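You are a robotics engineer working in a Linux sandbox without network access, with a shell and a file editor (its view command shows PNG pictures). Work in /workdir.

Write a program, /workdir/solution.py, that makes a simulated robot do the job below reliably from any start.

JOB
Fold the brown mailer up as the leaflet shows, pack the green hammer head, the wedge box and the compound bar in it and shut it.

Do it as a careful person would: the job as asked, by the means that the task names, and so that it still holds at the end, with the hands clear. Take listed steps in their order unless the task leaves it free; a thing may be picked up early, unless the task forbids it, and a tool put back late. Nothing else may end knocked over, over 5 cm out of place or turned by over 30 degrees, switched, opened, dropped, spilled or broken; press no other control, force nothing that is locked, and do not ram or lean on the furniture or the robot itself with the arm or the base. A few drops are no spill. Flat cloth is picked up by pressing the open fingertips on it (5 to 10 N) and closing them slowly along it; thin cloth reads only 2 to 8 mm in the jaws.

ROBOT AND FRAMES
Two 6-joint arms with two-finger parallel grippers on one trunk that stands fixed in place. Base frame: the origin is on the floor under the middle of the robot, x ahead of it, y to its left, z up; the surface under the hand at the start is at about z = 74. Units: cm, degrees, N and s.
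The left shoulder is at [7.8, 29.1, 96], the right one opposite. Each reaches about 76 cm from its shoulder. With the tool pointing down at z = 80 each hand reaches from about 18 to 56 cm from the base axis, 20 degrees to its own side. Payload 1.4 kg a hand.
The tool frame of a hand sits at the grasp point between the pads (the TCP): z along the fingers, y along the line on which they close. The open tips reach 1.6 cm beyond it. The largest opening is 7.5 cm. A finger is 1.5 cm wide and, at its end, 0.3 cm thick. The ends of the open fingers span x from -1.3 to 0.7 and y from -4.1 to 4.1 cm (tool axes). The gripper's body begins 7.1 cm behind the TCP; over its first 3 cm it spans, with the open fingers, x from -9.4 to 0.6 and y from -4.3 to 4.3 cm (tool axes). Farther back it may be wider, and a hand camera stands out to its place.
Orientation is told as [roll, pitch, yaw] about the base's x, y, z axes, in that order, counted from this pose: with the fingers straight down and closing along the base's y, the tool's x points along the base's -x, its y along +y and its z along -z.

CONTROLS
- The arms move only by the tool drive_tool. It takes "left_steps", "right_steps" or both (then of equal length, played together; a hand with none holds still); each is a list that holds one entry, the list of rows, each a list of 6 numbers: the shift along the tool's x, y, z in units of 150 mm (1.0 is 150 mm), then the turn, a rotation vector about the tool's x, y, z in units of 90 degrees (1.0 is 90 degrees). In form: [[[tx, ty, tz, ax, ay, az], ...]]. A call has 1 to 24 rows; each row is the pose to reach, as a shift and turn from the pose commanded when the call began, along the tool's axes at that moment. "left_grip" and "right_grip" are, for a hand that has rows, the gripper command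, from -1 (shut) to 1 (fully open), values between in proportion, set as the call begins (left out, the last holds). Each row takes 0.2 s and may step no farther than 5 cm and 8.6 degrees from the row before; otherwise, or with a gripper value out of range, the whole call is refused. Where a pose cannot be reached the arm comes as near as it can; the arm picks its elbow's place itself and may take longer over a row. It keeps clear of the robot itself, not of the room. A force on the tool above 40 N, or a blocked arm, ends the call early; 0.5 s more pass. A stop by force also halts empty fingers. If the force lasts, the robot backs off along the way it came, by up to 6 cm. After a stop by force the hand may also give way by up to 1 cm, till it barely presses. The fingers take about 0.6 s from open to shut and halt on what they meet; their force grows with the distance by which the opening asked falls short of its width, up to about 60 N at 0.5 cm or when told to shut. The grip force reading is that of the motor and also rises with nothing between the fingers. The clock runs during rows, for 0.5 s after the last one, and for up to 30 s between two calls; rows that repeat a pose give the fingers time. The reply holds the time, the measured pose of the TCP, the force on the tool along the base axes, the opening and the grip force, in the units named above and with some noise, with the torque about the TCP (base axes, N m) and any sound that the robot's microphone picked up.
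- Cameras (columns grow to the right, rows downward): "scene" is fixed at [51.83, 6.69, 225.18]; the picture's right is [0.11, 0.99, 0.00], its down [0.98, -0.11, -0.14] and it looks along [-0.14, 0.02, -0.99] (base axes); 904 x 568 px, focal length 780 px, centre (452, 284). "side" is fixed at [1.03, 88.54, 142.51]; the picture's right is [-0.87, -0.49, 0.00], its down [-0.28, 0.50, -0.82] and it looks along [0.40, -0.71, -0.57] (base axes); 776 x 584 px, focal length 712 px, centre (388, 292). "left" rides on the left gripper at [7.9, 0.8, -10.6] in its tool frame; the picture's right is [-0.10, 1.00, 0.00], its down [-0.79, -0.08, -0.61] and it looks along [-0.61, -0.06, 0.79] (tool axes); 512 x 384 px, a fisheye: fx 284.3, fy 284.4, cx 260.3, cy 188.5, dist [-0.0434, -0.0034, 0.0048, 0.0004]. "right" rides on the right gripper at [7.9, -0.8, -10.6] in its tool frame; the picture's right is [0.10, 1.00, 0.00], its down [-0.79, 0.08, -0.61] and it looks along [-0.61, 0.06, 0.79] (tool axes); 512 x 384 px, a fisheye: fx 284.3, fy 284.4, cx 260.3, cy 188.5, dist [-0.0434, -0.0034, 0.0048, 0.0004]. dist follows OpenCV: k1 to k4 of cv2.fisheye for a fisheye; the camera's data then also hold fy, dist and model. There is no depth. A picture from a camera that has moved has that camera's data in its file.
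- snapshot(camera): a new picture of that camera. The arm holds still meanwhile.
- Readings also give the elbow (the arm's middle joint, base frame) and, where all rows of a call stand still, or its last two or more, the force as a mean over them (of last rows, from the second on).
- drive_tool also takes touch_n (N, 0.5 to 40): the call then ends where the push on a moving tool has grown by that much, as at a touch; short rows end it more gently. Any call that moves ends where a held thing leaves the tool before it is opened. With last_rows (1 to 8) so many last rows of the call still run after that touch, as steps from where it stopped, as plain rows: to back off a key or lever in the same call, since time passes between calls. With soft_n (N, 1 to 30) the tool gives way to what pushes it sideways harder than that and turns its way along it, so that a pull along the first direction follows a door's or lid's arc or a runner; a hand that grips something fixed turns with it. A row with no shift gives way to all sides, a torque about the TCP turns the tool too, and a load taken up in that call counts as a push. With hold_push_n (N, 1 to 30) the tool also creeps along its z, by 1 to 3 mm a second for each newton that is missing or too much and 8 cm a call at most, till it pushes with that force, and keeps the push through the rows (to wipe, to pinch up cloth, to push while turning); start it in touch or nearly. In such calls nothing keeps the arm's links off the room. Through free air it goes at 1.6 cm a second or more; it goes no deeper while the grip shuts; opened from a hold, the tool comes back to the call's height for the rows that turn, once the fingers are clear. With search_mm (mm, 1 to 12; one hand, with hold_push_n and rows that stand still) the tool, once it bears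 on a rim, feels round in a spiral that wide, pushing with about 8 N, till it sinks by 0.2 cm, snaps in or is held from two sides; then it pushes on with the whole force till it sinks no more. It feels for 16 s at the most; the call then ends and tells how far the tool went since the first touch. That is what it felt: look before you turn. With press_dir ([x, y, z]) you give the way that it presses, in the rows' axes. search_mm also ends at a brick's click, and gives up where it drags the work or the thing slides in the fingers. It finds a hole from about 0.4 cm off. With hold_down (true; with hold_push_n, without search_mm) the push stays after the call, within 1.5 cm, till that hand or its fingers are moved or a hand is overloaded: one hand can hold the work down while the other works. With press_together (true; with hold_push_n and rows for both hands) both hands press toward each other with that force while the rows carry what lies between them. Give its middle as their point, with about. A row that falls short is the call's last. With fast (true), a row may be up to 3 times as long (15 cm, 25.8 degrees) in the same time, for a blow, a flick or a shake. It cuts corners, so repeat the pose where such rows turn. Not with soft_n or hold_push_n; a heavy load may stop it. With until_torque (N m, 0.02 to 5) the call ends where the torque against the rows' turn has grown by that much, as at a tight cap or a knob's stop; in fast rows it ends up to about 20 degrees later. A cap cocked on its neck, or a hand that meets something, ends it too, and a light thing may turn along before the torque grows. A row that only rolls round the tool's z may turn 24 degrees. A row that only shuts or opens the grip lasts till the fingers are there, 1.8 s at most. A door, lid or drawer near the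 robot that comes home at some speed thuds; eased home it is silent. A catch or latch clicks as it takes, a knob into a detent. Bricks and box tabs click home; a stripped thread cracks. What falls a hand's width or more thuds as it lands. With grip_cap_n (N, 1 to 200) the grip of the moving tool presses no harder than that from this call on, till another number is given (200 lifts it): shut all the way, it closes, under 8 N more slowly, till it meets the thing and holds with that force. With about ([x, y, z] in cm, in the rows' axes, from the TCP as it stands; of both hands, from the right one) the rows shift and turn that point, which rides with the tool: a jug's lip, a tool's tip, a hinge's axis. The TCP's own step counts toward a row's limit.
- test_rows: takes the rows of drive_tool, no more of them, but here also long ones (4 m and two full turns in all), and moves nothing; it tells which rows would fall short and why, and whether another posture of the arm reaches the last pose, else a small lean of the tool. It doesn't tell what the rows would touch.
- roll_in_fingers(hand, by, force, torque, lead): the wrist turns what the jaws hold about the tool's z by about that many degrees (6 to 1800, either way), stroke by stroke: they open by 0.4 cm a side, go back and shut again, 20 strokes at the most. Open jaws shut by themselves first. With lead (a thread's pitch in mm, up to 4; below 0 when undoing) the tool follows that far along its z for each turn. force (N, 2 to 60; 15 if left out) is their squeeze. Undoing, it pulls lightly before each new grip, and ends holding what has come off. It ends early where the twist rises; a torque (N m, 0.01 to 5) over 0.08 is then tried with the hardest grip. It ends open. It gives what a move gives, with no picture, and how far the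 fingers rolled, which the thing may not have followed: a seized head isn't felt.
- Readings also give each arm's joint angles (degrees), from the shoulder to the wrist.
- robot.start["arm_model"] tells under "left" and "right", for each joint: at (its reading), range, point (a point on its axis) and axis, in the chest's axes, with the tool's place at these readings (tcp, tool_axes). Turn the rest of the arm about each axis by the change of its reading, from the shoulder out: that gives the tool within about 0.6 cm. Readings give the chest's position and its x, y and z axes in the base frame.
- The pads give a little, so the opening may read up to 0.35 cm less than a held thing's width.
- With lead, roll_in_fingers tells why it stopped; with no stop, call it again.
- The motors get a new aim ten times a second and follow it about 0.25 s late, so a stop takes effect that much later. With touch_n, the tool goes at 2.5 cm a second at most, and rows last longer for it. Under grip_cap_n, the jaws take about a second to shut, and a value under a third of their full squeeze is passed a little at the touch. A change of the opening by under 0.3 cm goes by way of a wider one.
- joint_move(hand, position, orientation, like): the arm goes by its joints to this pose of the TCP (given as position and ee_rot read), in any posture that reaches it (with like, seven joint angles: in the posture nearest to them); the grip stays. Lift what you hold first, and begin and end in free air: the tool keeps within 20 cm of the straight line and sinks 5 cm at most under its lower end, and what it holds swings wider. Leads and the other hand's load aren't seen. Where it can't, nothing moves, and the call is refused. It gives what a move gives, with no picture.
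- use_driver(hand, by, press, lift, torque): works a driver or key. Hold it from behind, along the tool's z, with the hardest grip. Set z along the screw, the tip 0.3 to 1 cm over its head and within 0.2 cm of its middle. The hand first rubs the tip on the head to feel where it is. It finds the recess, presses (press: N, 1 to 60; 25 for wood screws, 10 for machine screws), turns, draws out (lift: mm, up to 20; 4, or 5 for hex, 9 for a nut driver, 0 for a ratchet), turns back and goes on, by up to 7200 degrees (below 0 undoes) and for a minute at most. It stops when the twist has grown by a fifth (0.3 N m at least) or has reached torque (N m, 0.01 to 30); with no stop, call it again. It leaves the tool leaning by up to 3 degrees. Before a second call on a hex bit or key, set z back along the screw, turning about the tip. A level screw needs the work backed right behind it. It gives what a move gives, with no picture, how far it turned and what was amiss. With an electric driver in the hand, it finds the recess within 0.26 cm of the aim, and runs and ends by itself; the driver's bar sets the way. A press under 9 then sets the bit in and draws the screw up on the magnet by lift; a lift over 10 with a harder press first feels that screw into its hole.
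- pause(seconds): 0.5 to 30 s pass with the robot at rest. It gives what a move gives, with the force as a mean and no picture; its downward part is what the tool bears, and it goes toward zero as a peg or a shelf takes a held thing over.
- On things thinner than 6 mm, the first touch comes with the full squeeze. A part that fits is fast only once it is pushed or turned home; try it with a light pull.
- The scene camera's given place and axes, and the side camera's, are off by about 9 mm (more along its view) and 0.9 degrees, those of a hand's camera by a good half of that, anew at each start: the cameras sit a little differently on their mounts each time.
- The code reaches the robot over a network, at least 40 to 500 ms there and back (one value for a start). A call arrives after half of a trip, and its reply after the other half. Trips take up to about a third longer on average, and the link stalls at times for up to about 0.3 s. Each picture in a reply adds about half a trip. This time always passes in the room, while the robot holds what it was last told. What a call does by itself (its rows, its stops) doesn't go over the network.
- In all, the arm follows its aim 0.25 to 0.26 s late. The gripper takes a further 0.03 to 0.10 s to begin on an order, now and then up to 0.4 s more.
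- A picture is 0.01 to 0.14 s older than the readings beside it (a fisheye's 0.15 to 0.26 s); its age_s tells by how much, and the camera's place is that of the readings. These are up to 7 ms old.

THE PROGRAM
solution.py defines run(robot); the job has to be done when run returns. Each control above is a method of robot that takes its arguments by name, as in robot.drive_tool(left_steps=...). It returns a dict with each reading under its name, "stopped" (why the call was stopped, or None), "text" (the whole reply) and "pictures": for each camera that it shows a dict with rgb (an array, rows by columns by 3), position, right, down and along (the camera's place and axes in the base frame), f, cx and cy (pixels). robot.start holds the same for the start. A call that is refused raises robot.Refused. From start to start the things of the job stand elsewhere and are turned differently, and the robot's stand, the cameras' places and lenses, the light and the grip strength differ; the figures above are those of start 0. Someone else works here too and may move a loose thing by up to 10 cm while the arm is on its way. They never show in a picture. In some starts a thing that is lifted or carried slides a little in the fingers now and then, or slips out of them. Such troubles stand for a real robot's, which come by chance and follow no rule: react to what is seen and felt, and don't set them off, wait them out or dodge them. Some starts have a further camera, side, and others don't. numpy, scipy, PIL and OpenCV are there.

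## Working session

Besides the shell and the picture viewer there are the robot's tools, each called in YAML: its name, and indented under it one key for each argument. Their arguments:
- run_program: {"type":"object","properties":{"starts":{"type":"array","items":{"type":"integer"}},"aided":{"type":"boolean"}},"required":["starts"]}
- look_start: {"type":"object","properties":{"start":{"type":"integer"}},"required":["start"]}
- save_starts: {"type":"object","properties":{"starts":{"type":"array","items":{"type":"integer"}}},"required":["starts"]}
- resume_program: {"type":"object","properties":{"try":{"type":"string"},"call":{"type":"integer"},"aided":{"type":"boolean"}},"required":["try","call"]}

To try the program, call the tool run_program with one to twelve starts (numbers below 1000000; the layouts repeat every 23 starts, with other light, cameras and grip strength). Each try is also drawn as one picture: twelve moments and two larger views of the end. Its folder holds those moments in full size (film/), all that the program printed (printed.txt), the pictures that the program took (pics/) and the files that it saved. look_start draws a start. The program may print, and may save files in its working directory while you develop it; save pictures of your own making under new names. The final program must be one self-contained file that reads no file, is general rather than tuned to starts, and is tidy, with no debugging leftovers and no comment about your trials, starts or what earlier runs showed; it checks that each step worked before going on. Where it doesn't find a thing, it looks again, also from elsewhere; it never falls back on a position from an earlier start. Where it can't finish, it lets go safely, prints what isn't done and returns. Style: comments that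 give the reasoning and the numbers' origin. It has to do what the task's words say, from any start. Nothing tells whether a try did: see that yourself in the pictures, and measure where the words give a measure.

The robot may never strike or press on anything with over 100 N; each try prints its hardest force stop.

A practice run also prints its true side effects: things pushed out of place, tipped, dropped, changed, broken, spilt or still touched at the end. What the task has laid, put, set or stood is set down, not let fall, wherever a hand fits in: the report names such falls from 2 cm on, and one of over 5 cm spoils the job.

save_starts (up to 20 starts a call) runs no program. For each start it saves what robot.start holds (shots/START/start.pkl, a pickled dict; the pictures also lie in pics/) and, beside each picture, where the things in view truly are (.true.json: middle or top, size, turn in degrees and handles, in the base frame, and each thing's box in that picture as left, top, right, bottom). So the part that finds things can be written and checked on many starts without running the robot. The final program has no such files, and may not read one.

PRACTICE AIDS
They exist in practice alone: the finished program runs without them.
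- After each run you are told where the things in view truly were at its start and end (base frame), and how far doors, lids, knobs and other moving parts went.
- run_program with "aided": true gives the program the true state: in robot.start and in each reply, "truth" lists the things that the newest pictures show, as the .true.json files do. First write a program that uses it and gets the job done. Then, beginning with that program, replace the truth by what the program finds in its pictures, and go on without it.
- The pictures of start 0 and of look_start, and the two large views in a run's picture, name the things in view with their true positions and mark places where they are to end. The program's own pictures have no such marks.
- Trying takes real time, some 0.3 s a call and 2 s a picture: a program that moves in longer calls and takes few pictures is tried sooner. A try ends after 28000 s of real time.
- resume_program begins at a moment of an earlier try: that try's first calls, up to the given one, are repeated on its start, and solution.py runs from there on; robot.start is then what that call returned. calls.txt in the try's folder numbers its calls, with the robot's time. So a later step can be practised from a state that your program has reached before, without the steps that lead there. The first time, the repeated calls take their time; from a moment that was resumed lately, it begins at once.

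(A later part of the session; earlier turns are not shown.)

```bash
cd /workdir && cat new/f_eyes.py; ls runs/094_start507 runs/094_start507/pics runs/094_start507/film; cat runs/094_start507/printed.txt; cat mp.py mf.py ov.py
```

```text
# ---- Calibrating and looking -----------------------------------------------------------------------------------------

# A view with its camera's pose in the blank's frame, and the number of the place where the blank lay then.
Sighting = namedtuple("Sighting", "view place axes placing")

# Arguments of grip() for the calibration. They span the leans that the folding uses.
LEANS = [(0, 0, -90), (0, 30, -90), (5, 25, -160), (32, 20, -150), (55, 0, -90), (25, -15, -45),
         (55, 0, 0), (30, 30, 0), (25, 5, 40), (0, 0, 0), (40, 10, -10)]

# How far an arm's `fix` may be off (degrees, cm, degrees): the tool is stated to lie 2 to 6 degrees from its reading.
ARM_DOUBT = vec(2, 2, 2, 2, 2, 2, 1, 1, 1, 1, 1)

# The box's pose on the bench, with how far a coarse search leaves it off.
POSE = dict(x=2, y=2, yaw=4)


class Eyes(Rig):
    """Calibrates arms and cameras on the flat blank and keeps track of the mailer.

    `box` is the present belief. `unsure` holds the last seen angles of creases that were worked on since, `fast` the
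    creases whose angle is known (untouched or locked), and `pincher` the hand that holds the front wall."""

    pincher = None

    def __init__(self, robot):
        super().__init__(robot)
        pictures = robot.start["pictures"]
        self.fixed = [name for name in pictures if name not in SIGN]
        self.mount = {name: np.zeros(6) for name in pictures}
        self.cast = {name: bench_cast(name, picture) for name, picture in pictures.items()}
        self.bracket = {}
        for h in SIGN:
            (p, R), (c, C) = self.reading(h), View(h, pictures[h], self.cast[h]).given
            self.bracket[h] = R.T @ (c - p), R.T @ C
        self.sightings, self.placings = [], []
        self.box, self.unsure, self.fast = dict(FLAT), {}, dict.fromkeys(NAMES[1:], 0.0)

    @property
    def centre(self):
        return vec(self.box["x"], self.box["y"], TABLE)

    def locate(self, view):
        """Correct a view's stated camera pose by the calibration."""
        c, C = view.given
        if view.name in SIGN:
            offset, axes = self.bracket[view.name]
            p, R = self.arm[view.name].real(c - C @ axes.T @ offset, C @ axes.T)
            c, C = p + R @ offset, R @ axes
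        view.place, view.axes = c + C @ self.mount[view.name][:3], C @ spin(self.mount[view.name][3:])

    def shoot(self, *cameras):
        replies = {name: self.robot.snapshot(camera=name) for name in cameras}
        self.clicks += sum(reply["text"].count("click") for reply in replies.values())
        views = [View(name, reply["pictures"][name], self.cast[name]) for name, reply in replies.items()]
        for view in views:
            self.locate(view)
            view.hide(np.vstack([self.balls(h) for h in SIGN]))
        return views

    def park(self, *hands):
        """Take hands up and to their sides, from where their cameras see the middle of the bench."""
        for h in hands:
            way = Way(vec(34, 30 * SIGN[h], 96), mirrored(h, grip(30, 14)))
            if norm(self.aim[h].place - way.place) > 0.1:
                self.jump(h, way)

    def glance(self, h, x, y, z, *lean):
        """A list with the hand's view from another place (y counts to the hand's own side), if it gets there."""
        views = []
        with suppress(Trouble):
            self.jump(h, Way(vec(x, y * SIGN[h], z), mirrored(h, grip(*lean))))
            views = self.shoot(h)
        self.park(h)
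        return views

    def balance(self, view, box):
        """Refine a camera's colour cast on the blank, so that card reads warm = 0.65 and green = 0.055 in all."""
        span = np.arange(-30.0, 31)
        spots = grid(span, span, -TABLE)[panel_at(span[:, None], span) < 255]
        pixels = view.project(posed(box, np.zeros(len(spots), int), spots))
        pixels = pixels[sample(view.card * view.clear, pixels) > 0.3]
        if len(pixels) > 300:
            self.cast[view.name] = view.cast + [np.median(sample(view.warm, pixels)) - 0.65,
                                                np.median(sample(view.green, pixels)) - 0.055]

    def sight(self, view):
        """Use the blank as a calibration target: fit its pose in one view. That is sound with a quarter of the
        outline found (85 points), spread by 6 cm in every direction."""
        box = search_blank([view], self.box["yaw"] + np.arange(-9, 10, 3))[1]
        box = fit_edges([view], box, dict(x=3, y=3, z=2, roll=5, pitch=5, yaw=5),
                        (16, 10, 6, 4, 3, 3) if view.name in SIGN else (6, 4, 3, 3))
        match = view.match(box, 3)
        found = match.point[(match.quality > 0.3) & (abs(match.offset) < 1.2)]
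        if len(found) > 85 and np.linalg.eigvalsh(np.cov(found[:, :2].T))[0] > 36:
            R, t = (part[0] for part in frames(box))
            self.sightings.append(Sighting(view, R.T @ (view.place - t), R.T @ view.axes, len(self.placings) - 1))
            self.balance(view, box)

    def adjust(self):
        """Fit the arms' errors, the cameras' mounts and the blank's places to all sightings. Returns each sighting's
        squared error (about 6 if it agrees)."""

        def misfit(numbers):
            fixes, mounts, placings = np.split(numbers * scale, [22, 22 + 6 * len(self.mount)])
            for h, fix in zip(SIGN, fixes.reshape(2, 11)):
                self.arm[h].fix = fix
            self.mount, self.placings = dict(zip(self.mount, mounts.reshape(-1, 6))), list(placings.reshape(-1, 3))
            errors = [numbers[:-placings.size]]
            for view, place, axes, placing in self.sightings:
                self.locate(view)
                x, y, yaw = self.placings[placing]
                place, axes = vec(x, y, TABLE + CARD / 2) + turn(UP, yaw) @ place, turn(UP, yaw) @ axes
                # A sighting is good to about 0.25 degrees and 0.08 cm, the latter at a point that a tilt of the fit
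                # does not move: by the fingertips for a hand camera, on the blank for a fixed one.
                lever = 14 * UP if view.name in SIGN else (vec(x, y, TABLE) - place) @ axes
                errors += [(place - view.place + (axes - view.axes) @ lever) / 0.08,
                           cv2.Rodrigues(axes @ view.axes.T)[0].ravel() / RAD / 0.25]
            return np.concatenate(errors)

        # The mounts are stated to be off by 0.9 cm and degrees, those on the hands by a good half of that.
        scale = np.r_[ARM_DOUBT, ARM_DOUBT, np.repeat([0.5 if name in SIGN else 0.9 for name in self.mount], 6),
                      np.ones(3 * len(self.placings))]
        numbers = np.concatenate([*(arm.fix for arm in self.arm.values()), *self.mount.values(),
                                  *self.placings]) / scale
        for _ in range(3):
            error = misfit(numbers)
            J = np.stack([(misfit(numbers + nudge) - error) / 0.01 for nudge in 0.01 * np.eye(len(numbers))], 1)
            weight, priors = np.ones(len(error)), len(error) - 6 * len(self.sightings)
            for _ in range(12):
                change = -np.linalg.solve(J.T * weight @ J + 1e-6 * np.eye(len(numbers)), J.T * weight @ error)
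                strays = ((error + J @ change)[priors:].reshape(-1, 6) ** 2).sum(1)
                weight[priors:] = np.repeat(1 / (1 + strays / 12), 6)
            numbers = numbers + change
        misfit(numbers)
        self.box.update(zip(POSE, self.placings[-1]))
        return strays

    def viewpoint(self, h, R):
        """The waypoint from which a hand with these axes sees most of the blank past its fingers, the lower the
        better. The arm stays within x < 52 while the far side of the bench is not surveyed."""
        tips = np.array(list(product(range(24, 52, 3), SIGN[h] * np.arange(-9, 36, 3), (84, 89, 94))))
        rays = (posed(self.box)[::8] - tips[:, None]) @ R + TIP[h] - self.bracket[h][0]
        forward, aside = (np.degrees(np.arctan2(-rays[..., k], rays[..., 2])) for k in (0, 1))
        in_sight = (forward > 3) & (forward < 36 + abs(aside) / 2) & (abs(aside) < 48)
        worth = in_sight.mean(1) - 0.012 * tips[:, 2] - 0.002 * abs(aside.mean(1))
        other = self.balls(OTHER[h])
        for tip in tips[np.argsort(-worth)[:150]]:
            if leeway(h, tip, R) > 3:
                balls = posture(h, tip, R, self.opening(h))
                if gap(balls, other) > 4 and (balls[:, 0] + balls[:, 3]).max() < 52:
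                    return Way(tip, R)

    def find_blank(self):
        """Find the flat mailer anywhere on the bench and return the views, those of the fixed cameras first."""
        self.park(*SIGN)
        views = self.shoot(*self.fixed, *SIGN)
        score, box = search_blank(views, range(-180, 180, 4))
        if score < 0.5:
            for h, (y, lean) in product(SIGN, ((22, 22), (10, 0))):
                views += self.glance(h, 30, y, 100, lean, 22)
            score, box = search_blank(views, range(-180, 180, 4))
        require(score > 0.25, "the flat mailer is nowhere to be seen")
        self.box = fit_edges(views, box, POSE, (10, 6, 4, 3))
        return views

    def calibrate(self, leans):
        """Look at the blank with each hand in many leans. Folding needs the fingertips within 2 or 3 mm."""
        for _ in range(3):
            known = len(self.sightings)
            views = self.find_blank()
            self.placings.append([self.box[k] for k in POSE])
            for view in views:
                self.sight(view)
            for h in SIGN:
                for lean in leans:
                    if way := self.viewpoint(h, mirrored(h, grip(*lean))):
                        with suppress(Trouble):
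                            self.jump(h, way)
                            self.sight(*self.shoot(h))
                self.park(h)
            # The views only agree if nobody moved the blank meanwhile.
            before, after = (fit_edges(some, self.box, POSE, (10, 6, 3))
                             for some in (views[:len(self.fixed)], self.shoot(*self.fixed)))
            if max(abs(before[k] - after[k]) for k in POSE) > 0.4:
                del self.sightings[known:]
                continue
            good = [s.view.name for s, stray in zip(self.sightings, self.adjust()) if stray < 40]
            self.note("calibrated", len(self.sightings), *map(good.count, self.mount))
            self.trusted = [name for name in self.mount if name in good]
            if min(map(good.count, SIGN)) >= 5:
                return
        raise Trouble("the hand cameras do not find the flat mailer")

    def expect(self, angles):
        """Announce the angles at which a move should leave some creases."""
        self.unsure = {**{name: self.box[name] for name in angles}, **self.unsure}
        self.fast = {name: angle for name, angle in self.fast.items() if name not in angles}
        self.box.update(angles)

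    def read_box(self, views):
        """Fit the model to the views: (share of its outline that is found, box). The coarse fit starts both from
        what is expected and from how things were before, in case the move did nothing. The back wall is always in
        doubt, since it sways with the lid on it."""
        patches = [view.patches(self.centre) for view in views]
        loose = [name for name in NAMES[1:] if name not in self.fast]
        unsure = [name for name in loose if name in self.unsure or name == "back"]
        starts = [{**self.box, **self.fast}, {**self.box, **self.unsure, **self.fast}][:1 + (len(self.unsure) > 1)]
        box = min((fit_panels(patches, start, self.box, loose, unsure) for start in starts), key=lambda fit: fit[0])[1]
        box = fit_edges(views, box,
                        {"x": 0.6, "y": 0.6, "yaw": 1.5, **{name: 6 if name in unsure else 2 for name in NAMES[1:]}})
        found = np.concatenate([((m.quality > 0.2) & (abs(m.offset) < 2))[m.outer]
                                for m in (view.match(box, 3) for view in views)])
        return found.sum() / (len(found) + 5), box

    def see(self, busy=None):
        """Look at the mailer with the fixed cameras and the idle hands, and update the belief."""
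        idle = [h for h in SIGN if h not in (self.pincher, busy)]
        self.park(*idle)
        views = self.shoot(*(name for name in self.fixed if name in self.trusted), *idle)
        share, box = self.read_box(views)
        # A right fit finds over 0.7 of the outline and a wrong one under 0.35. In doubt, look from elsewhere too.
        if share < 0.6:
            self.expect({name: self.box[name] for name in NAMES[1:] if not self.fast.get(name)})
            for h in idle:
                views += self.glance(h, 30, 22, 100, 22, 22)
            self.note("again", share)
            share, box = self.read_box(views)
        require(share > 0.42, "the mailer does not look as it should")
        self.box, self.unsure = box, {}
runs/094_start507:
calls.txt
film
film.png
pics
printed.txt
solution.py

runs/094_start507/film:
00_0s.png
01_77s.png
02_123s.png
03_264s.png
04_367s.png
05_455s.png
06_524s.png
07_628s.png
08_666s.png
09_734s.png
10_793s.png
11_847s.png

runs/094_start507/pics:
000_left.json
000_left.png
000_right.json
000_right.png
000_scene.json
000_scene.png
000_side.json
000_side.png
003_scene.json
003_scene.png
004_left.json
004_left.png
005_right.json
005_right.png
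007_left.json
007_left.png
009_left.json
009_left.png
011_left.json
011_left.png
014_left.json
014_left.png
016_left.json
016_left.png
018_left.json
018_left.png
020_left.json
020_left.png
023_left.json
023_left.png
025_left.json
025_left.png
027_left.json
027_left.png
031_right.json
031_right.png
033_right.json
033_right.png
035_right.json
035_right.png
037_right.json
037_right.png
040_right.json
040_right.png
042_right.json
042_right.png
044_right.json
044_right.png
046_right.json
046_right.png
049_right.json
049_right.png
051_right.json
051_right.png
053_right.json
053_right.png
055_scene.json
055_scene.png
056_scene.json
056_scene.png
057_left.json
057_left.png
058_right.json
058_right.png
061_left.json
061_left.png
073_scene.json
073_scene.png
074_left.json
074_left.png
075_right.json
075_right.png
078_right.json
078_right.png
090_scene.json
090_scene.png
091_left.json
091_left.png
092_right.json
092_right.png
102_scene.json
102_scene.png
103_left.json
103_left.png
104_right.json
104_right.png
114_scene.json
114_scene.png
115_left.json
115_left.png
116_right.json
116_right.png
126_scene.json
126_scene.png
127_left.json
127_left.png
128_right.json
128_right.png
129_scene.json
129_scene.png
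130_left.json
130_left.png
131_right.json
131_right.png
132_scene.json
132_scene.png
133_left.json
133_left.png
134_right.json
134_right.png
136_left.json
136_left.png
138_left.json
138_left.png
140_left.json
140_left.png
143_left.json
143_left.png
146_right.json
146_right.png
148_right.json
148_right.png
151_right.json
151_right.png
153_right.json
153_right.png
155_right.json
155_right.png
157_scene.json
157_scene.png
173_scene.json
173_scene.png
174_left.json
174_left.png
175_right.json
175_right.png
194_scene.json
194_scene.png
195_left.json
195_left.png
196_right.json
196_right.png
210_scene.json
210_scene.png
211_left.json
211_left.png
212_right.json
212_right.png
219_scene.json
219_scene.png
220_right.json
220_right.png
228_scene.json
228_scene.png
229_left.json
229_left.png
240_scene.json
240_scene.png
241_left.json
241_left.png
242_right.json
242_right.png
267_scene.json
267_scene.png
268_left.json
268_left.png
269_right.json
269_right.png
279_scene.json
279_scene.png
280_left.json
280_left.png
281_right.json
281_right.png
288_scene.json
288_scene.png
289_left.json
289_left.png
321_scene.json
321_scene.png
322_left.json
322_left.png
326_scene.json
326_scene.png
327_left.json
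327_left.png
328_right.json
328_right.png
335_scene.json
335_scene.png
336_right.json
336_right.png
367_scene.json
367_scene.png
368_right.json
368_right.png
372_scene.json
372_scene.png
373_right.json
373_right.png
391_scene.json
391_scene.png
392_left.json
392_left.png
411_scene.json
411_scene.png
412_left.json
412_left.png
436_scene.json
436_scene.png
437_right.json
437_right.png
441_scene.json
441_scene.png
442_left.json
442_left.png
443_right.json
443_right.png
451_scene.json
451_scene.png
452_left.json
452_left.png
486_scene.json
486_scene.png
487_left.json
487_left.png
488_right.json
488_right.png
495_scene.json
495_scene.png
496_left.json
496_left.png
497_scene.json
497_scene.png
498_left.json
498_left.png
507_scene.json
507_scene.png
508_left.json
508_left.png
512_scene.json
512_scene.png
513_left.json
513_left.png
514_right.json
514_right.png
517_left.json
517_left.png
527_left.json
527_left.png
530_scene.json
530_scene.png
531_left.json
531_left.png
532_right.json
532_right.png
535_right.json
535_right.png
545_right.json
545_right.png
548_scene.json
548_scene.png
549_left.json
549_left.png
550_right.json
550_right.png
553_right.json
553_right.png
563_right.json
563_right.png
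566_scene.json
566_scene.png
567_left.json
567_left.png
568_right.json
568_right.png
575_scene.json
575_scene.png
576_left.json
576_left.png
587_scene.json
587_scene.png
588_left.json
588_left.png
599_scene.json
599_scene.png
600_left.json
600_left.png
604_scene.json
604_scene.png
605_left.json
605_left.png
606_right.json
606_right.png
613_scene.json
613_scene.png
614_right.json
614_right.png
622_scene.json
622_scene.png
623_right.json
623_right.png
634_scene.json
634_scene.png
635_right.json
635_right.png
637_scene.json
637_scene.png
638_right.json
638_right.png
649_scene.json
649_scene.png
650_left.json
650_left.png
651_right.json
651_right.png
678_scene.json
678_scene.png
679_left.json
679_left.png
680_right.json
680_right.png
709_scene.json
709_scene.png
710_left.json
710_left.png
711_right.json
711_right.png
720_scene.json
720_scene.png
721_right.json
721_right.png
733_scene.json
733_scene.png
734_right.json
734_right.png
738_scene.json
738_scene.png
739_left.json
739_left.png
740_right.json
740_right.png
766_scene.json
766_scene.png
767_left.json
767_left.png
768_right.json
768_right.png
779_scene.json
779_scene.png
780_left.json
780_left.png
781_right.json
781_right.png
Trouble with the step 'lock the second side': the arm cannot go on from its posture.
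Trouble with the step 'shut the lid': a wing does not go in.
The mailer is folded, packed and shut.
"""mp.py RUN n n n : montage of the run's pictures, fixed cameras cropped round the station"""
import sys,glob,cv2,json,numpy as np
run=sorted(glob.glob('runs/'+sys.argv[1]+'*'))[0];out=[]
for n in sys.argv[2:]:
    f=glob.glob(run+'/pics/%03d_*.png'%int(n))[0];im=cv2.imread(f)
    if 'side' in f or 'scene' in f:
        p=json.load(open(f[:-3]+'json'));d=np.array([39,0,82])-p['position'];z=d@p['along'];x,y=p['cx']+p['f']*(d@p['right'])/z,p['cy']+p['f']*(d@p['down'])/z;k=400/(p['f']*48/z)
        im=cv2.warpAffine(im,np.array([[k,0,200-k*x],[0,k,150-k*y]]),(400,300),flags=cv2.INTER_CUBIC)
    else: im=cv2.resize(im,(400,300),interpolation=cv2.INTER_AREA)
    im=((im/255)**.7*255).astype(np.uint8);cv2.putText(im,n,(4,16),0,.5,(255,255,0),1,cv2.LINE_AA);out.append(im)
n=3 if len(out)!=4 else 2
while len(out)%n: out.append(out[0]*0)
cv2.imwrite('v/a.png',np.vstack([np.hstack(out[i:i+n]) for i in range(0,len(out),n)]))
"""mf.py RUN n n n : montage of whole pictures"""
import sys,glob,cv2,numpy as np
run=sorted(glob.glob('runs/'+sys.argv[1]+'*'))[0];out=[]
for n in sys.argv[2:]:
    f=glob.glob(run+'/pics/%03d_*.png'%int(n))[0];im=cv2.resize(cv2.imread(f),(480,340),interpolation=cv2.INTER_AREA)
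    cv2.putText(im,n,(4,16),0,.5,(255,255,0),1,cv2.LINE_AA);out.append(im)
while len(out)%3: out.append(out[0]*0)
cv2.imwrite('v/a.png',np.vstack([np.hstack(out[i:i+3]) for i in range(0,len(out),3)]))
"""offline views of a final-build run"""
import json, sys, pickle
from PIL import Image
exec(open('/workdir/load.py').read())
def pic(f):
    p=json.load(open(f[:-3]+'json')); p['rgb']=np.array(Image.open(f).convert('RGB')); return p
def files(r): return {int(f.split('/')[-1].split('_')[0]):f for f in sorted(glob.glob(r+'/pics/*.png'),key=lambda p:int(p.split('/')[-1].split('_')[0]))}
def cam(f): return f.split('_')[-1][:-4]
def casts(r): return {cam(f):bench_cast('x',pic(f)) for f in glob.glob(r+'/pics/000*.png')}
def tool(f):
    h=cam(f);p=json.load(open(f[:-3]+'json')); C=np.stack([p[k] for k in ('right','down','along')],1);s=SIGN[h]
    A=Rotation.from_matrix(np.array([[-.1*s,1,0],[-.79,-.08*s,-.61],[-.61,-.06*s,.79]]).T).as_matrix();R=C@A.T
    return p['position']-R@vec(7.9,.8*s,-10.6),R,A
def views(fs,cast):
    out=[];balls=[]
    for f in fs:
        v=View(cam(f),pic(f),cast[cam(f)]);out.append(v);h=v.name
        if h in SIGN:
            p,R,A=tool(f);p,R=Arm(h).real(p,R);v.place,v.axes=p+R@vec(7.9,.8*SIGN[h],-10.6),R@A
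            balls+=[arm_balls(h,joints_for(h,p,R),w) for w in (0,4,7.5)]
    for v in out: v.hide(np.vstack(balls))
    return out
import types
def lview(e,fs):
    out=[];balls=[np.array([[0,0,-500,1.]])]
    for f in fs:
        v=View(cam(f),pic(f),e.cast[cam(f)]);e.locate(v);out.append(v);h=v.name
        if h in SIGN:
            p,R=e.arm[h].real(*tool(f)[:2]);balls+=[arm_balls(h,joints_for(h,p,R),w) for w in ((7.5,) if int(f.split('/')[-1].split('_')[0])<62 else (0,4,7.5))]
    for v in out: v.hide(np.vstack(balls))
    return out
def rebuilt(r,side=True):
    st=pickle.load(open('shots/0/start.pkl','rb'));e=Folder(types.SimpleNamespace(start=st));e.cast=casts(r);e.note=lambda *a:0
    F={n:f for n,f in files(r).items() if n and (side or cam(f)!='side')};L=list(F.values());k=3+side
    vs=lview(e,L[:k]);e.box=fit_edges(vs,search_blank(vs,range(-180,180,4))[1],POSE,(10,6,4,3));e.placings.append([e.box[k] for k in POSE])
    for f in L[k:]:
        if cam(f)=='scene': break
        vs+=lview(e,[f])
    for v in vs: e.sight(v)
    e.adjust();e.seek=lambda *a:0;e.survey();return e,F
```

```bash
cd /workdir && python3 mp.py 094_start507 441 442 443 486 487 488 495 496 507 508 512 513 && sed -n 440,515p runs/094_start507/calls.txt | cut -c1-230
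```

```text
440 489.3 s drive_tool
441 490.1 s drive_tool
442 490.9 s drive_tool
443 492.6 s drive_tool
444 493.4 s drive_tool
445 495.5 s drive_tool
446 496.3 s drive_tool
447 498.6 s drive_tool
448 499.8 s drive_tool
449 502.6 s drive_tool
450 504.0 s joint_move
451 505.3 s joint_move
452 505.4 s snapshot
453 505.5 s snapshot
454 505.6 s snapshot
455 508.0 s joint_move
456 509.2 s drive_tool
457 510.4 s drive_tool
458 511.6 s drive_tool
459 512.3 s drive_tool
460 513.3 s drive_tool
461 513.4 s snapshot
462 513.5 s snapshot
463 513.8 s snapshot
464 513.9 s snapshot
465 515.3 s joint_move
466 516.9 s drive_tool
467 517.9 s drive_tool
468 518.6 s drive_tool
469 519.4 s drive_tool
470 520.2 s drive_tool
471 522.2 s drive_tool
472 523.4 s joint_move
473 523.5 s snapshot
474 523.6 s snapshot
475 525.0 s drive_tool
476 527.0 s drive_tool
477 528.3 s joint_move
478 528.4 s snapshot
479 528.5 s snapshot
480 528.6 s snapshot
481 530.0 s joint_move
482 531.3 s drive_tool
483 531.4 s snapshot
484 532.7 s drive_tool
485 534.3 s drive_tool
486 536.6 s drive_tool
487 540.0 s drive_tool
488 542.8 s drive_tool
489 544.2 s drive_tool
490 545.4 s drive_tool
491 546.7 s drive_tool
492 548.1 s drive_tool
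493 548.2 s snapshot
494 550.3 s drive_tool
495 551.5 s joint_move
496 551.5 s snapshot
497 551.6 s snapshot
498 551.7 s snapshot
499 553.0 s joint_move
500 554.4 s drive_tool
501 554.5 s snapshot
502 555.8 s drive_tool
503 557.3 s drive_tool
504 559.7 s drive_tool
505 563.1 s drive_tool
506 566.2 s drive_tool
507 567.6 s drive_tool
508 568.9 s drive_tool
509 570.2 s drive_tool
510 571.6 s drive_tool
511 571.7 s snapshot
512 574.2 s drive_tool
513 575.4 s joint_move
514 575.4 s snapshot
515 575.5 s snapshot
```

View /workdir/v/a.png

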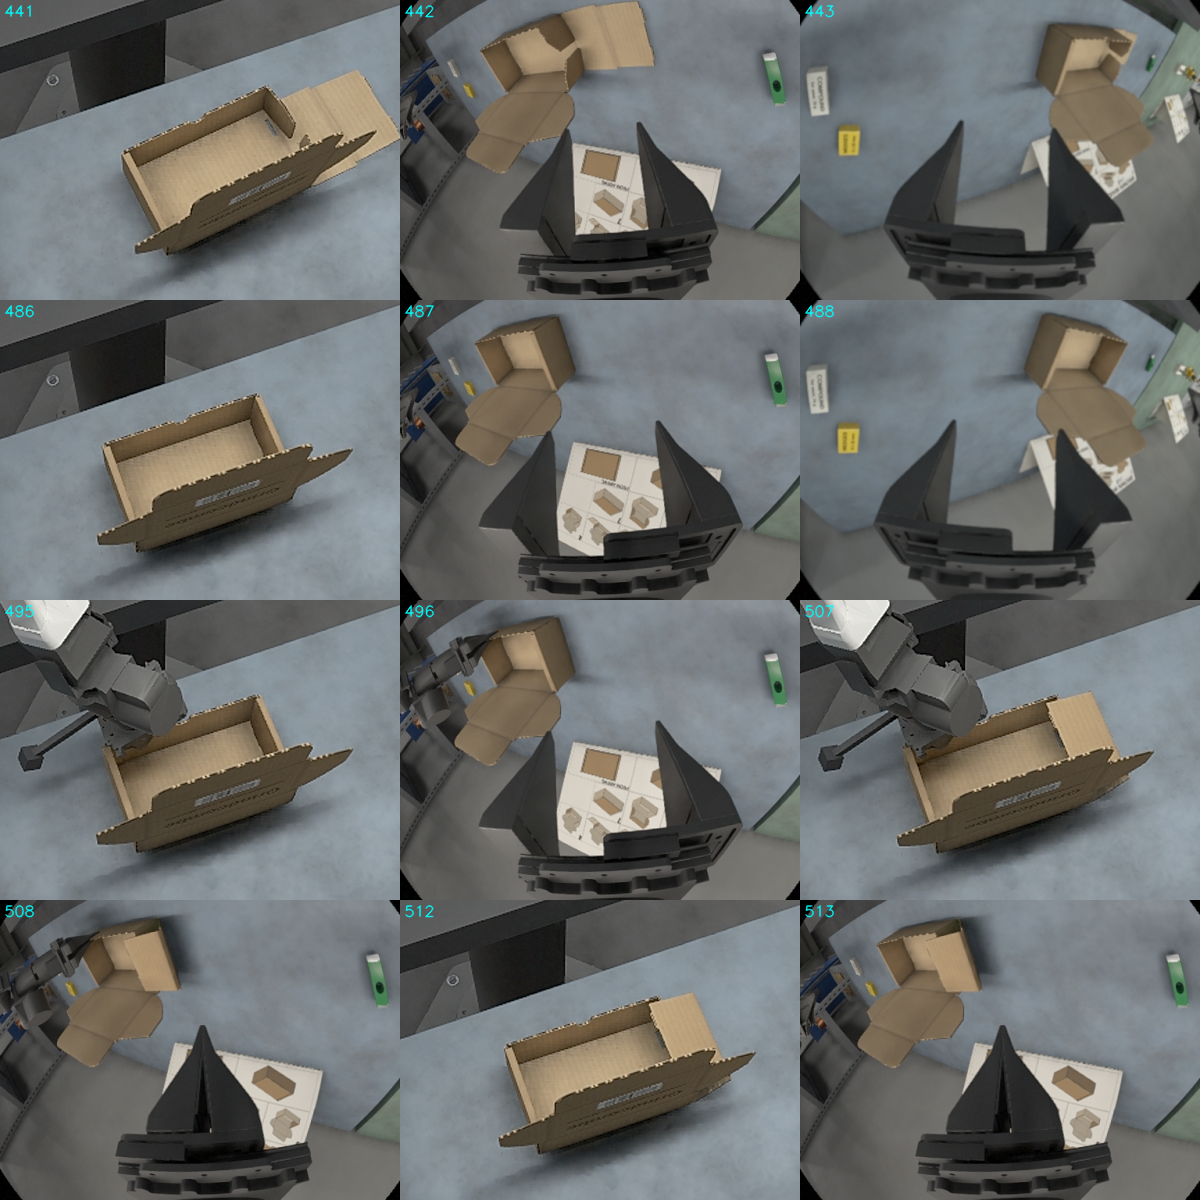

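```bash
cd /workdir && cat runs/094_start511/printed.txt; ls runs/094_start511/pics/*.png | sed 's/.*\///; s/.png//' | tr '\n' ' '; sed -n '/^def fit_panels/,/^def /p' new/e_view.py
```

```text
Trouble with the step 'fold the back': the left hand does not reach [39.8  4.6 81.7].
Trouble with the step 'fold the back': the left hand does not reach [40.3  4.2 81. ].
Trouble with the step 'fold the back': the left hand does not reach [40.3  4.3 81. ].
Trouble with the step 'fold the back': the left hand does not reach [40.3  4.3 81. ].
Not done: the step 'fold the back' and all that follows it (five tries did not do it).
000_left 000_right 000_scene 000_side 003_scene 004_left 005_right 007_left 010_left 012_left 014_left 017_left 019_left 021_left 024_left 026_left 028_left 031_left 034_right 037_right 039_right 041_right 044_right 046_right 048_right 051_right 053_right 055_right 058_scene 062_right 074_scene 075_left 076_right 079_right 091_scene 092_left 093_right 103_scene 104_left 105_right 115_scene 116_left 117_right 118_scene 119_left 120_right 121_scene 122_left 123_right 125_left 127_left 130_left 132_left 135_right 138_right 140_right 142_right 144_right 147_scene 163_scene 164_left 165_right 184_scene 185_left 186_right 200_scene 201_left 202_right 209_scene 210_right 218_scene 219_left 230_scene 231_left 232_right 234_left 237_right 244_scene 245_left 246_right 248_left 251_right 258_scene 259_left 260_right 262_left 265_right 272_scene 273_left 274_right 276_left 279_right 286_scene 287_left 288_right 290_left 293_right def fit_panels(patches, box, expected, loose, unsure):
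    """A coarse fit with a wide reach: (cost, box). The pose and the `loose` creases walk downhill in ever finer
    steps, and the `unsure` ones are tried over their whole range. A small price per degree keeps a crease that no
    camera sees where it is expected."""

    def cost(trial):
        return blotches(patches, trial) + sum(min(abs(trial[k] - expected[k]) / (2 if k in unsure else 1), 25)
                                              for k in loose)

    def vary(key, values):
        nonlocal box, least
        better = False
        for trial in [{**box, key: value} for value in values]:
            if (value := cost(trial)) < least:
                box, least, better = trial, value, True
        return better

    least = cost(box)
    for scale, nudged, swept in ((2, [], []), (0.5, [], unsure), (0.7, loose, unsure), (0.25, loose, [])):
        steps = {**POSE, **dict.fromkeys(nudged, 8)}
        while any([vary(k, box[k] + vec(-scale, scale) * steps[k]) for k in steps]):
            pass
        for key in swept:
            vary(key, np.arange(0.0, 121, 12))
    return least, box


def fit_edges(views, box, doubt, reaches=(6, 4, 3)):
```

View /workdir/runs/094_start511/film.png

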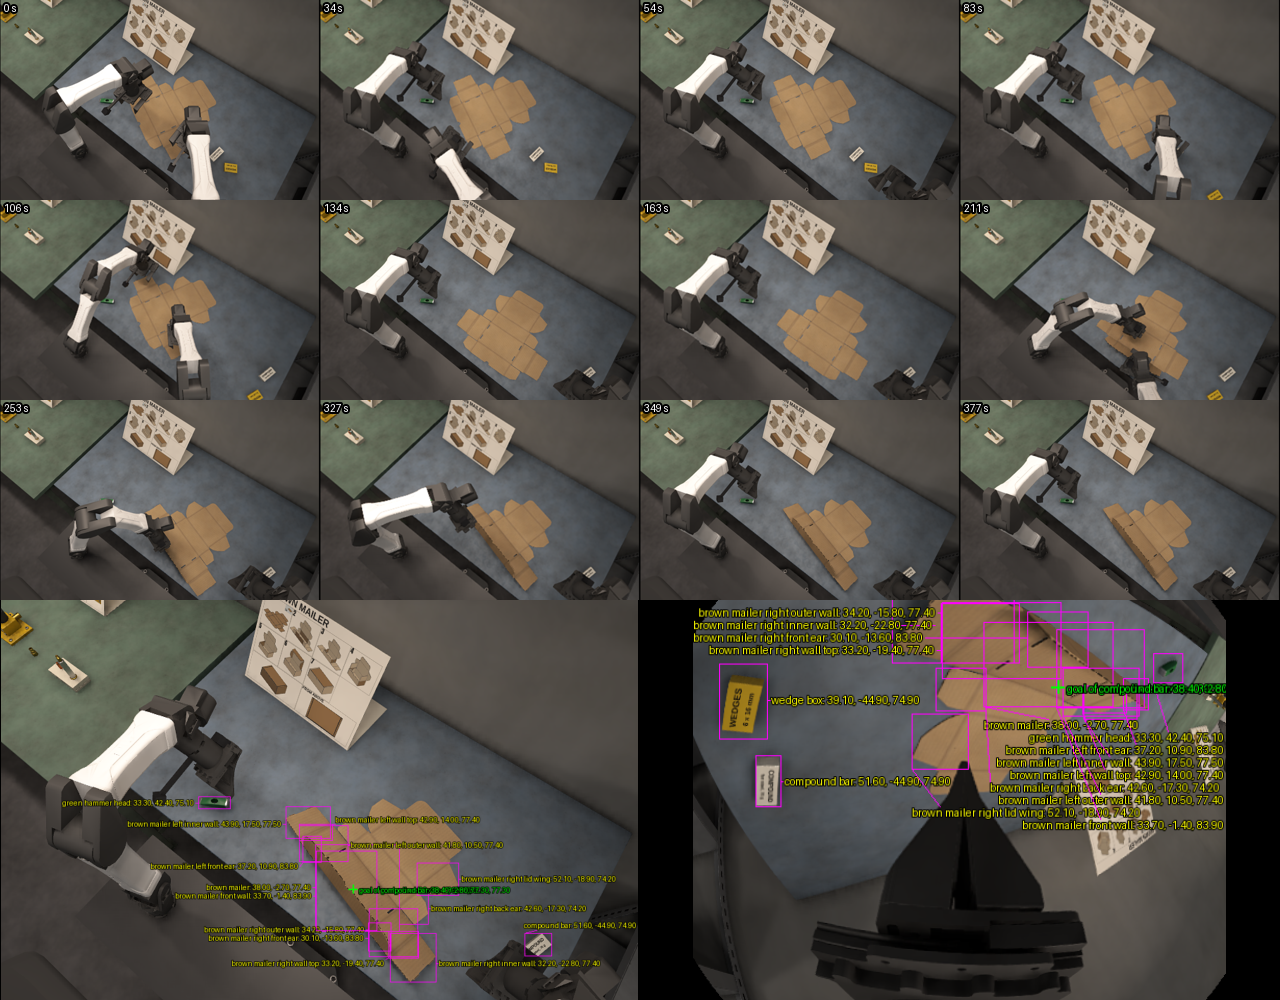

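```bash
cd /workdir && python3 mp.py 094_start511 209 210 218 219 230 231 232 234 237 244 245 246; sed -n 205,245p runs/094_start511/calls.txt | tr '\n' ';'; cat new/d_card.py
```

```text
205 293.1 s joint_move;206 293.5 s snapshot;207 295.0 s joint_move;208 296.3 s joint_move;209 296.7 s snapshot;210 298.2 s joint_move;211 304.4 s joint_move;212 305.5 s drive_tool;213 307.9 s drive_tool;214 309.5 s joint_move;215 309.9 s snapshot;216 310.4 s snapshot;217 311.0 s snapshot;218 313.1 s joint_move;219 313.5 s snapshot;220 315.0 s joint_move;221 316.3 s joint_move;222 316.6 s snapshot;223 318.2 s joint_move;224 323.9 s joint_move;225 324.9 s drive_tool;226 327.4 s drive_tool;227 329.0 s joint_move;228 329.4 s snapshot;229 329.9 s snapshot;230 330.4 s snapshot;231 332.6 s joint_move;232 332.9 s snapshot;233 334.5 s joint_move;234 335.8 s joint_move;235 336.1 s snapshot;236 337.6 s joint_move;237 343.2 s joint_move;238 344.2 s drive_tool;239 346.7 s drive_tool;240 348.3 s joint_move;241 348.6 s snapshot;242 349.2 s snapshot;243 349.7 s snapshot;244 352.1 s joint_move;245 352.4 s snapshot;

# ---- The model of the card -------------------------------------------------------------------------------------------

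# The card's thickness.
CARD = 0.28

# A rigid piece of the blank: the panel that it hangs on, a point on that crease, the axis about which it folds
# inward, and its outline (u, v) while all lies flat.
Panel = namedtuple("Panel", "parent hinge axis outline")


def cut_blank():
    """The mailer's 17 panels, as measured on the flat blank from the middle of its floor. Each side is a strip of
    three that rolls over the ears: outer wall, rim, and the liner with two tabs that lock in the floor."""

    def wide(*corners):
        return [*corners, *[(-u, v) for u, v in corners[::-1]]]

    def tall(*corners):
        return [*[(u, -v) for u, v in corners], *corners[::-1]]

    def add(name, parent, hinge, axis, outline, mirror=(1, 1)):
        outline = (np.array(outline, float) * mirror)[::mirror[0] * mirror[1]]
        panels[name] = Panel(parent, vec(*hinge, 0) * (*mirror, 1), axis * mirror[0], outline)

    panels = {}
    add("floor", None, (0, 0), U, wide((10.32, -6.15), (10.32, 6.15)))
    add("front", "floor", (0, -6.15), -U, wide((0.5, -11.85), (1.1, -12.85), (10, -12.85), (10, -6.15)))
    add("back", "floor", (0, 6.15), U, wide((10, 6.15), (10, 12.88)))
    add("lid", "back", (0, 12.88), U, wide((9.2, 12.88), (9.2, 24.86)))
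    add("flap", "lid", (0, 24.86), U, wide((8.75, 24.86), (8.7, 29.2), (8.1, 30.45), (6.8, 31)))
    ear = [(10, 6.5), (15.4, 6.55), (15.75, 6.9), (15.75, 11), (13.4, 12.45), (10, 12.6)]
    for side, s in (("right", 1), ("left", -1)):
        add(side + " front ear", "front", (10, 0), -V, ear, (s, -1))
        add(side + " back ear", "back", (10, 0), -V, ear, (s, 1))
        add(side + " wall", "floor", (10.32, 0), -V, tall((10.32, 6.3), (17.02, 6.3)), (s, 1))
        add(side + " rim", side + " wall", (17.02, 0), -V, tall((17.02, 5.87), (17.7, 5.87)), (s, 1))
        add(side + " liner", side + " rim", (17.7, 0), -V,
            tall((17.7, 5.87), (24.25, 5.6), (24.25, 4.45), (24.6, 4.3), (24.6, 2.2), (24.25, 2.05)), (s, 1))
        add(side + " wing", "lid", (9.2, 0), -V,
            [(9.2, 13.15), (10.3, 13.4), (11.45, 13.9), (13.17, 15.45), (15, 18.3), (15, 22.2), (9.2, 24.15)], (s, 1))
    return panels


def stake_edges():
    """Points every 0.7 cm round each panel: the panel's number, the place and the outward direction."""
    rows = []
    for k, panel in enumerate(PANELS.values()):
        for a, b in zip(panel.outline, np.roll(panel.outline, -1, 0)):
            (du, dv), count = unit(b - a), int(norm(b - a) / 0.7)
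            rows += [(k, *(a + (b - a) * (i + 0.5) / count), 0, dv, -du, 0) for i in range(count)]
    rows = np.array(rows)
    return rows[:, 0].astype(int), rows[:, 1:4], rows[:, 4:]


def draw_blank():
    """A map of the flat blank, 1 mm to a cell, that holds each panel's number and 255 off the card."""
    sheet = np.full((700, 700), 255, np.uint8)
    for k, panel in enumerate(PANELS.values()):
        cv2.fillPoly(sheet, [np.int32((panel.outline * 10 + 350) * 16)], k, shift=4)
    return sheet


PANELS = cut_blank()
NAMES = list(PANELS)
EDGE_PANEL, EDGE_POINT, EDGE_OUT = stake_edges()
SHEET = draw_blank()

# A "box" is such a dict: the pose of the floor and the angle of every crease (0 flat, 90 folded square).
FLAT = dict.fromkeys(["x", "y", "z", "roll", "pitch", "yaw", *NAMES[1:]], 0.0)


def panel_at(u, v):
    return SHEET[np.clip(v * 10 + 350.5, 0, 699).astype(int), np.clip(u * 10 + 350.5, 0, 699).astype(int)]


def frames(box):
    """For each panel, the rotation and shift that take it from the flat blank to its place in the base frame."""
    R = {"floor": turn(U, box["roll"]) @ turn(V, box["pitch"]) @ turn(UP, box["yaw"])}
    t = {"floor": vec(box["x"], box["y"], box["z"] + TABLE + CARD / 2)}
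    for name in NAMES[1:]:
        parent, hinge, axis, _ = PANELS[name]
        R[name] = R[parent] @ turn(axis, box[name])
        t[name] = t[parent] + (R[parent] - R[name]) @ hinge
    return np.array(list(R.values())), np.array(list(t.values()))


def posed(box, panel=EDGE_PANEL, points=EDGE_POINT):
    R, t = frames(box)
    return t[panel] + np.einsum("nij,nj->ni", R[panel], points)


def first_hit(R, t, eye, rays):
    """For each ray from `eye`, the first panel that it meets and how far off that is (inf if it meets none)."""
    start, way = np.einsum("kji,kj->ki", R, eye - t)[:, None], rays @ R
    far = -start[..., 2] / (way[..., 2] + 1e-9)
    u, v = (start[..., k] + far * way[..., k] for k in (0, 1))
    far[(panel_at(u, v) != np.arange(len(R))[:, None]) | (far < 0)] = np.inf
    return far.argmin(0), far.min(0)
```

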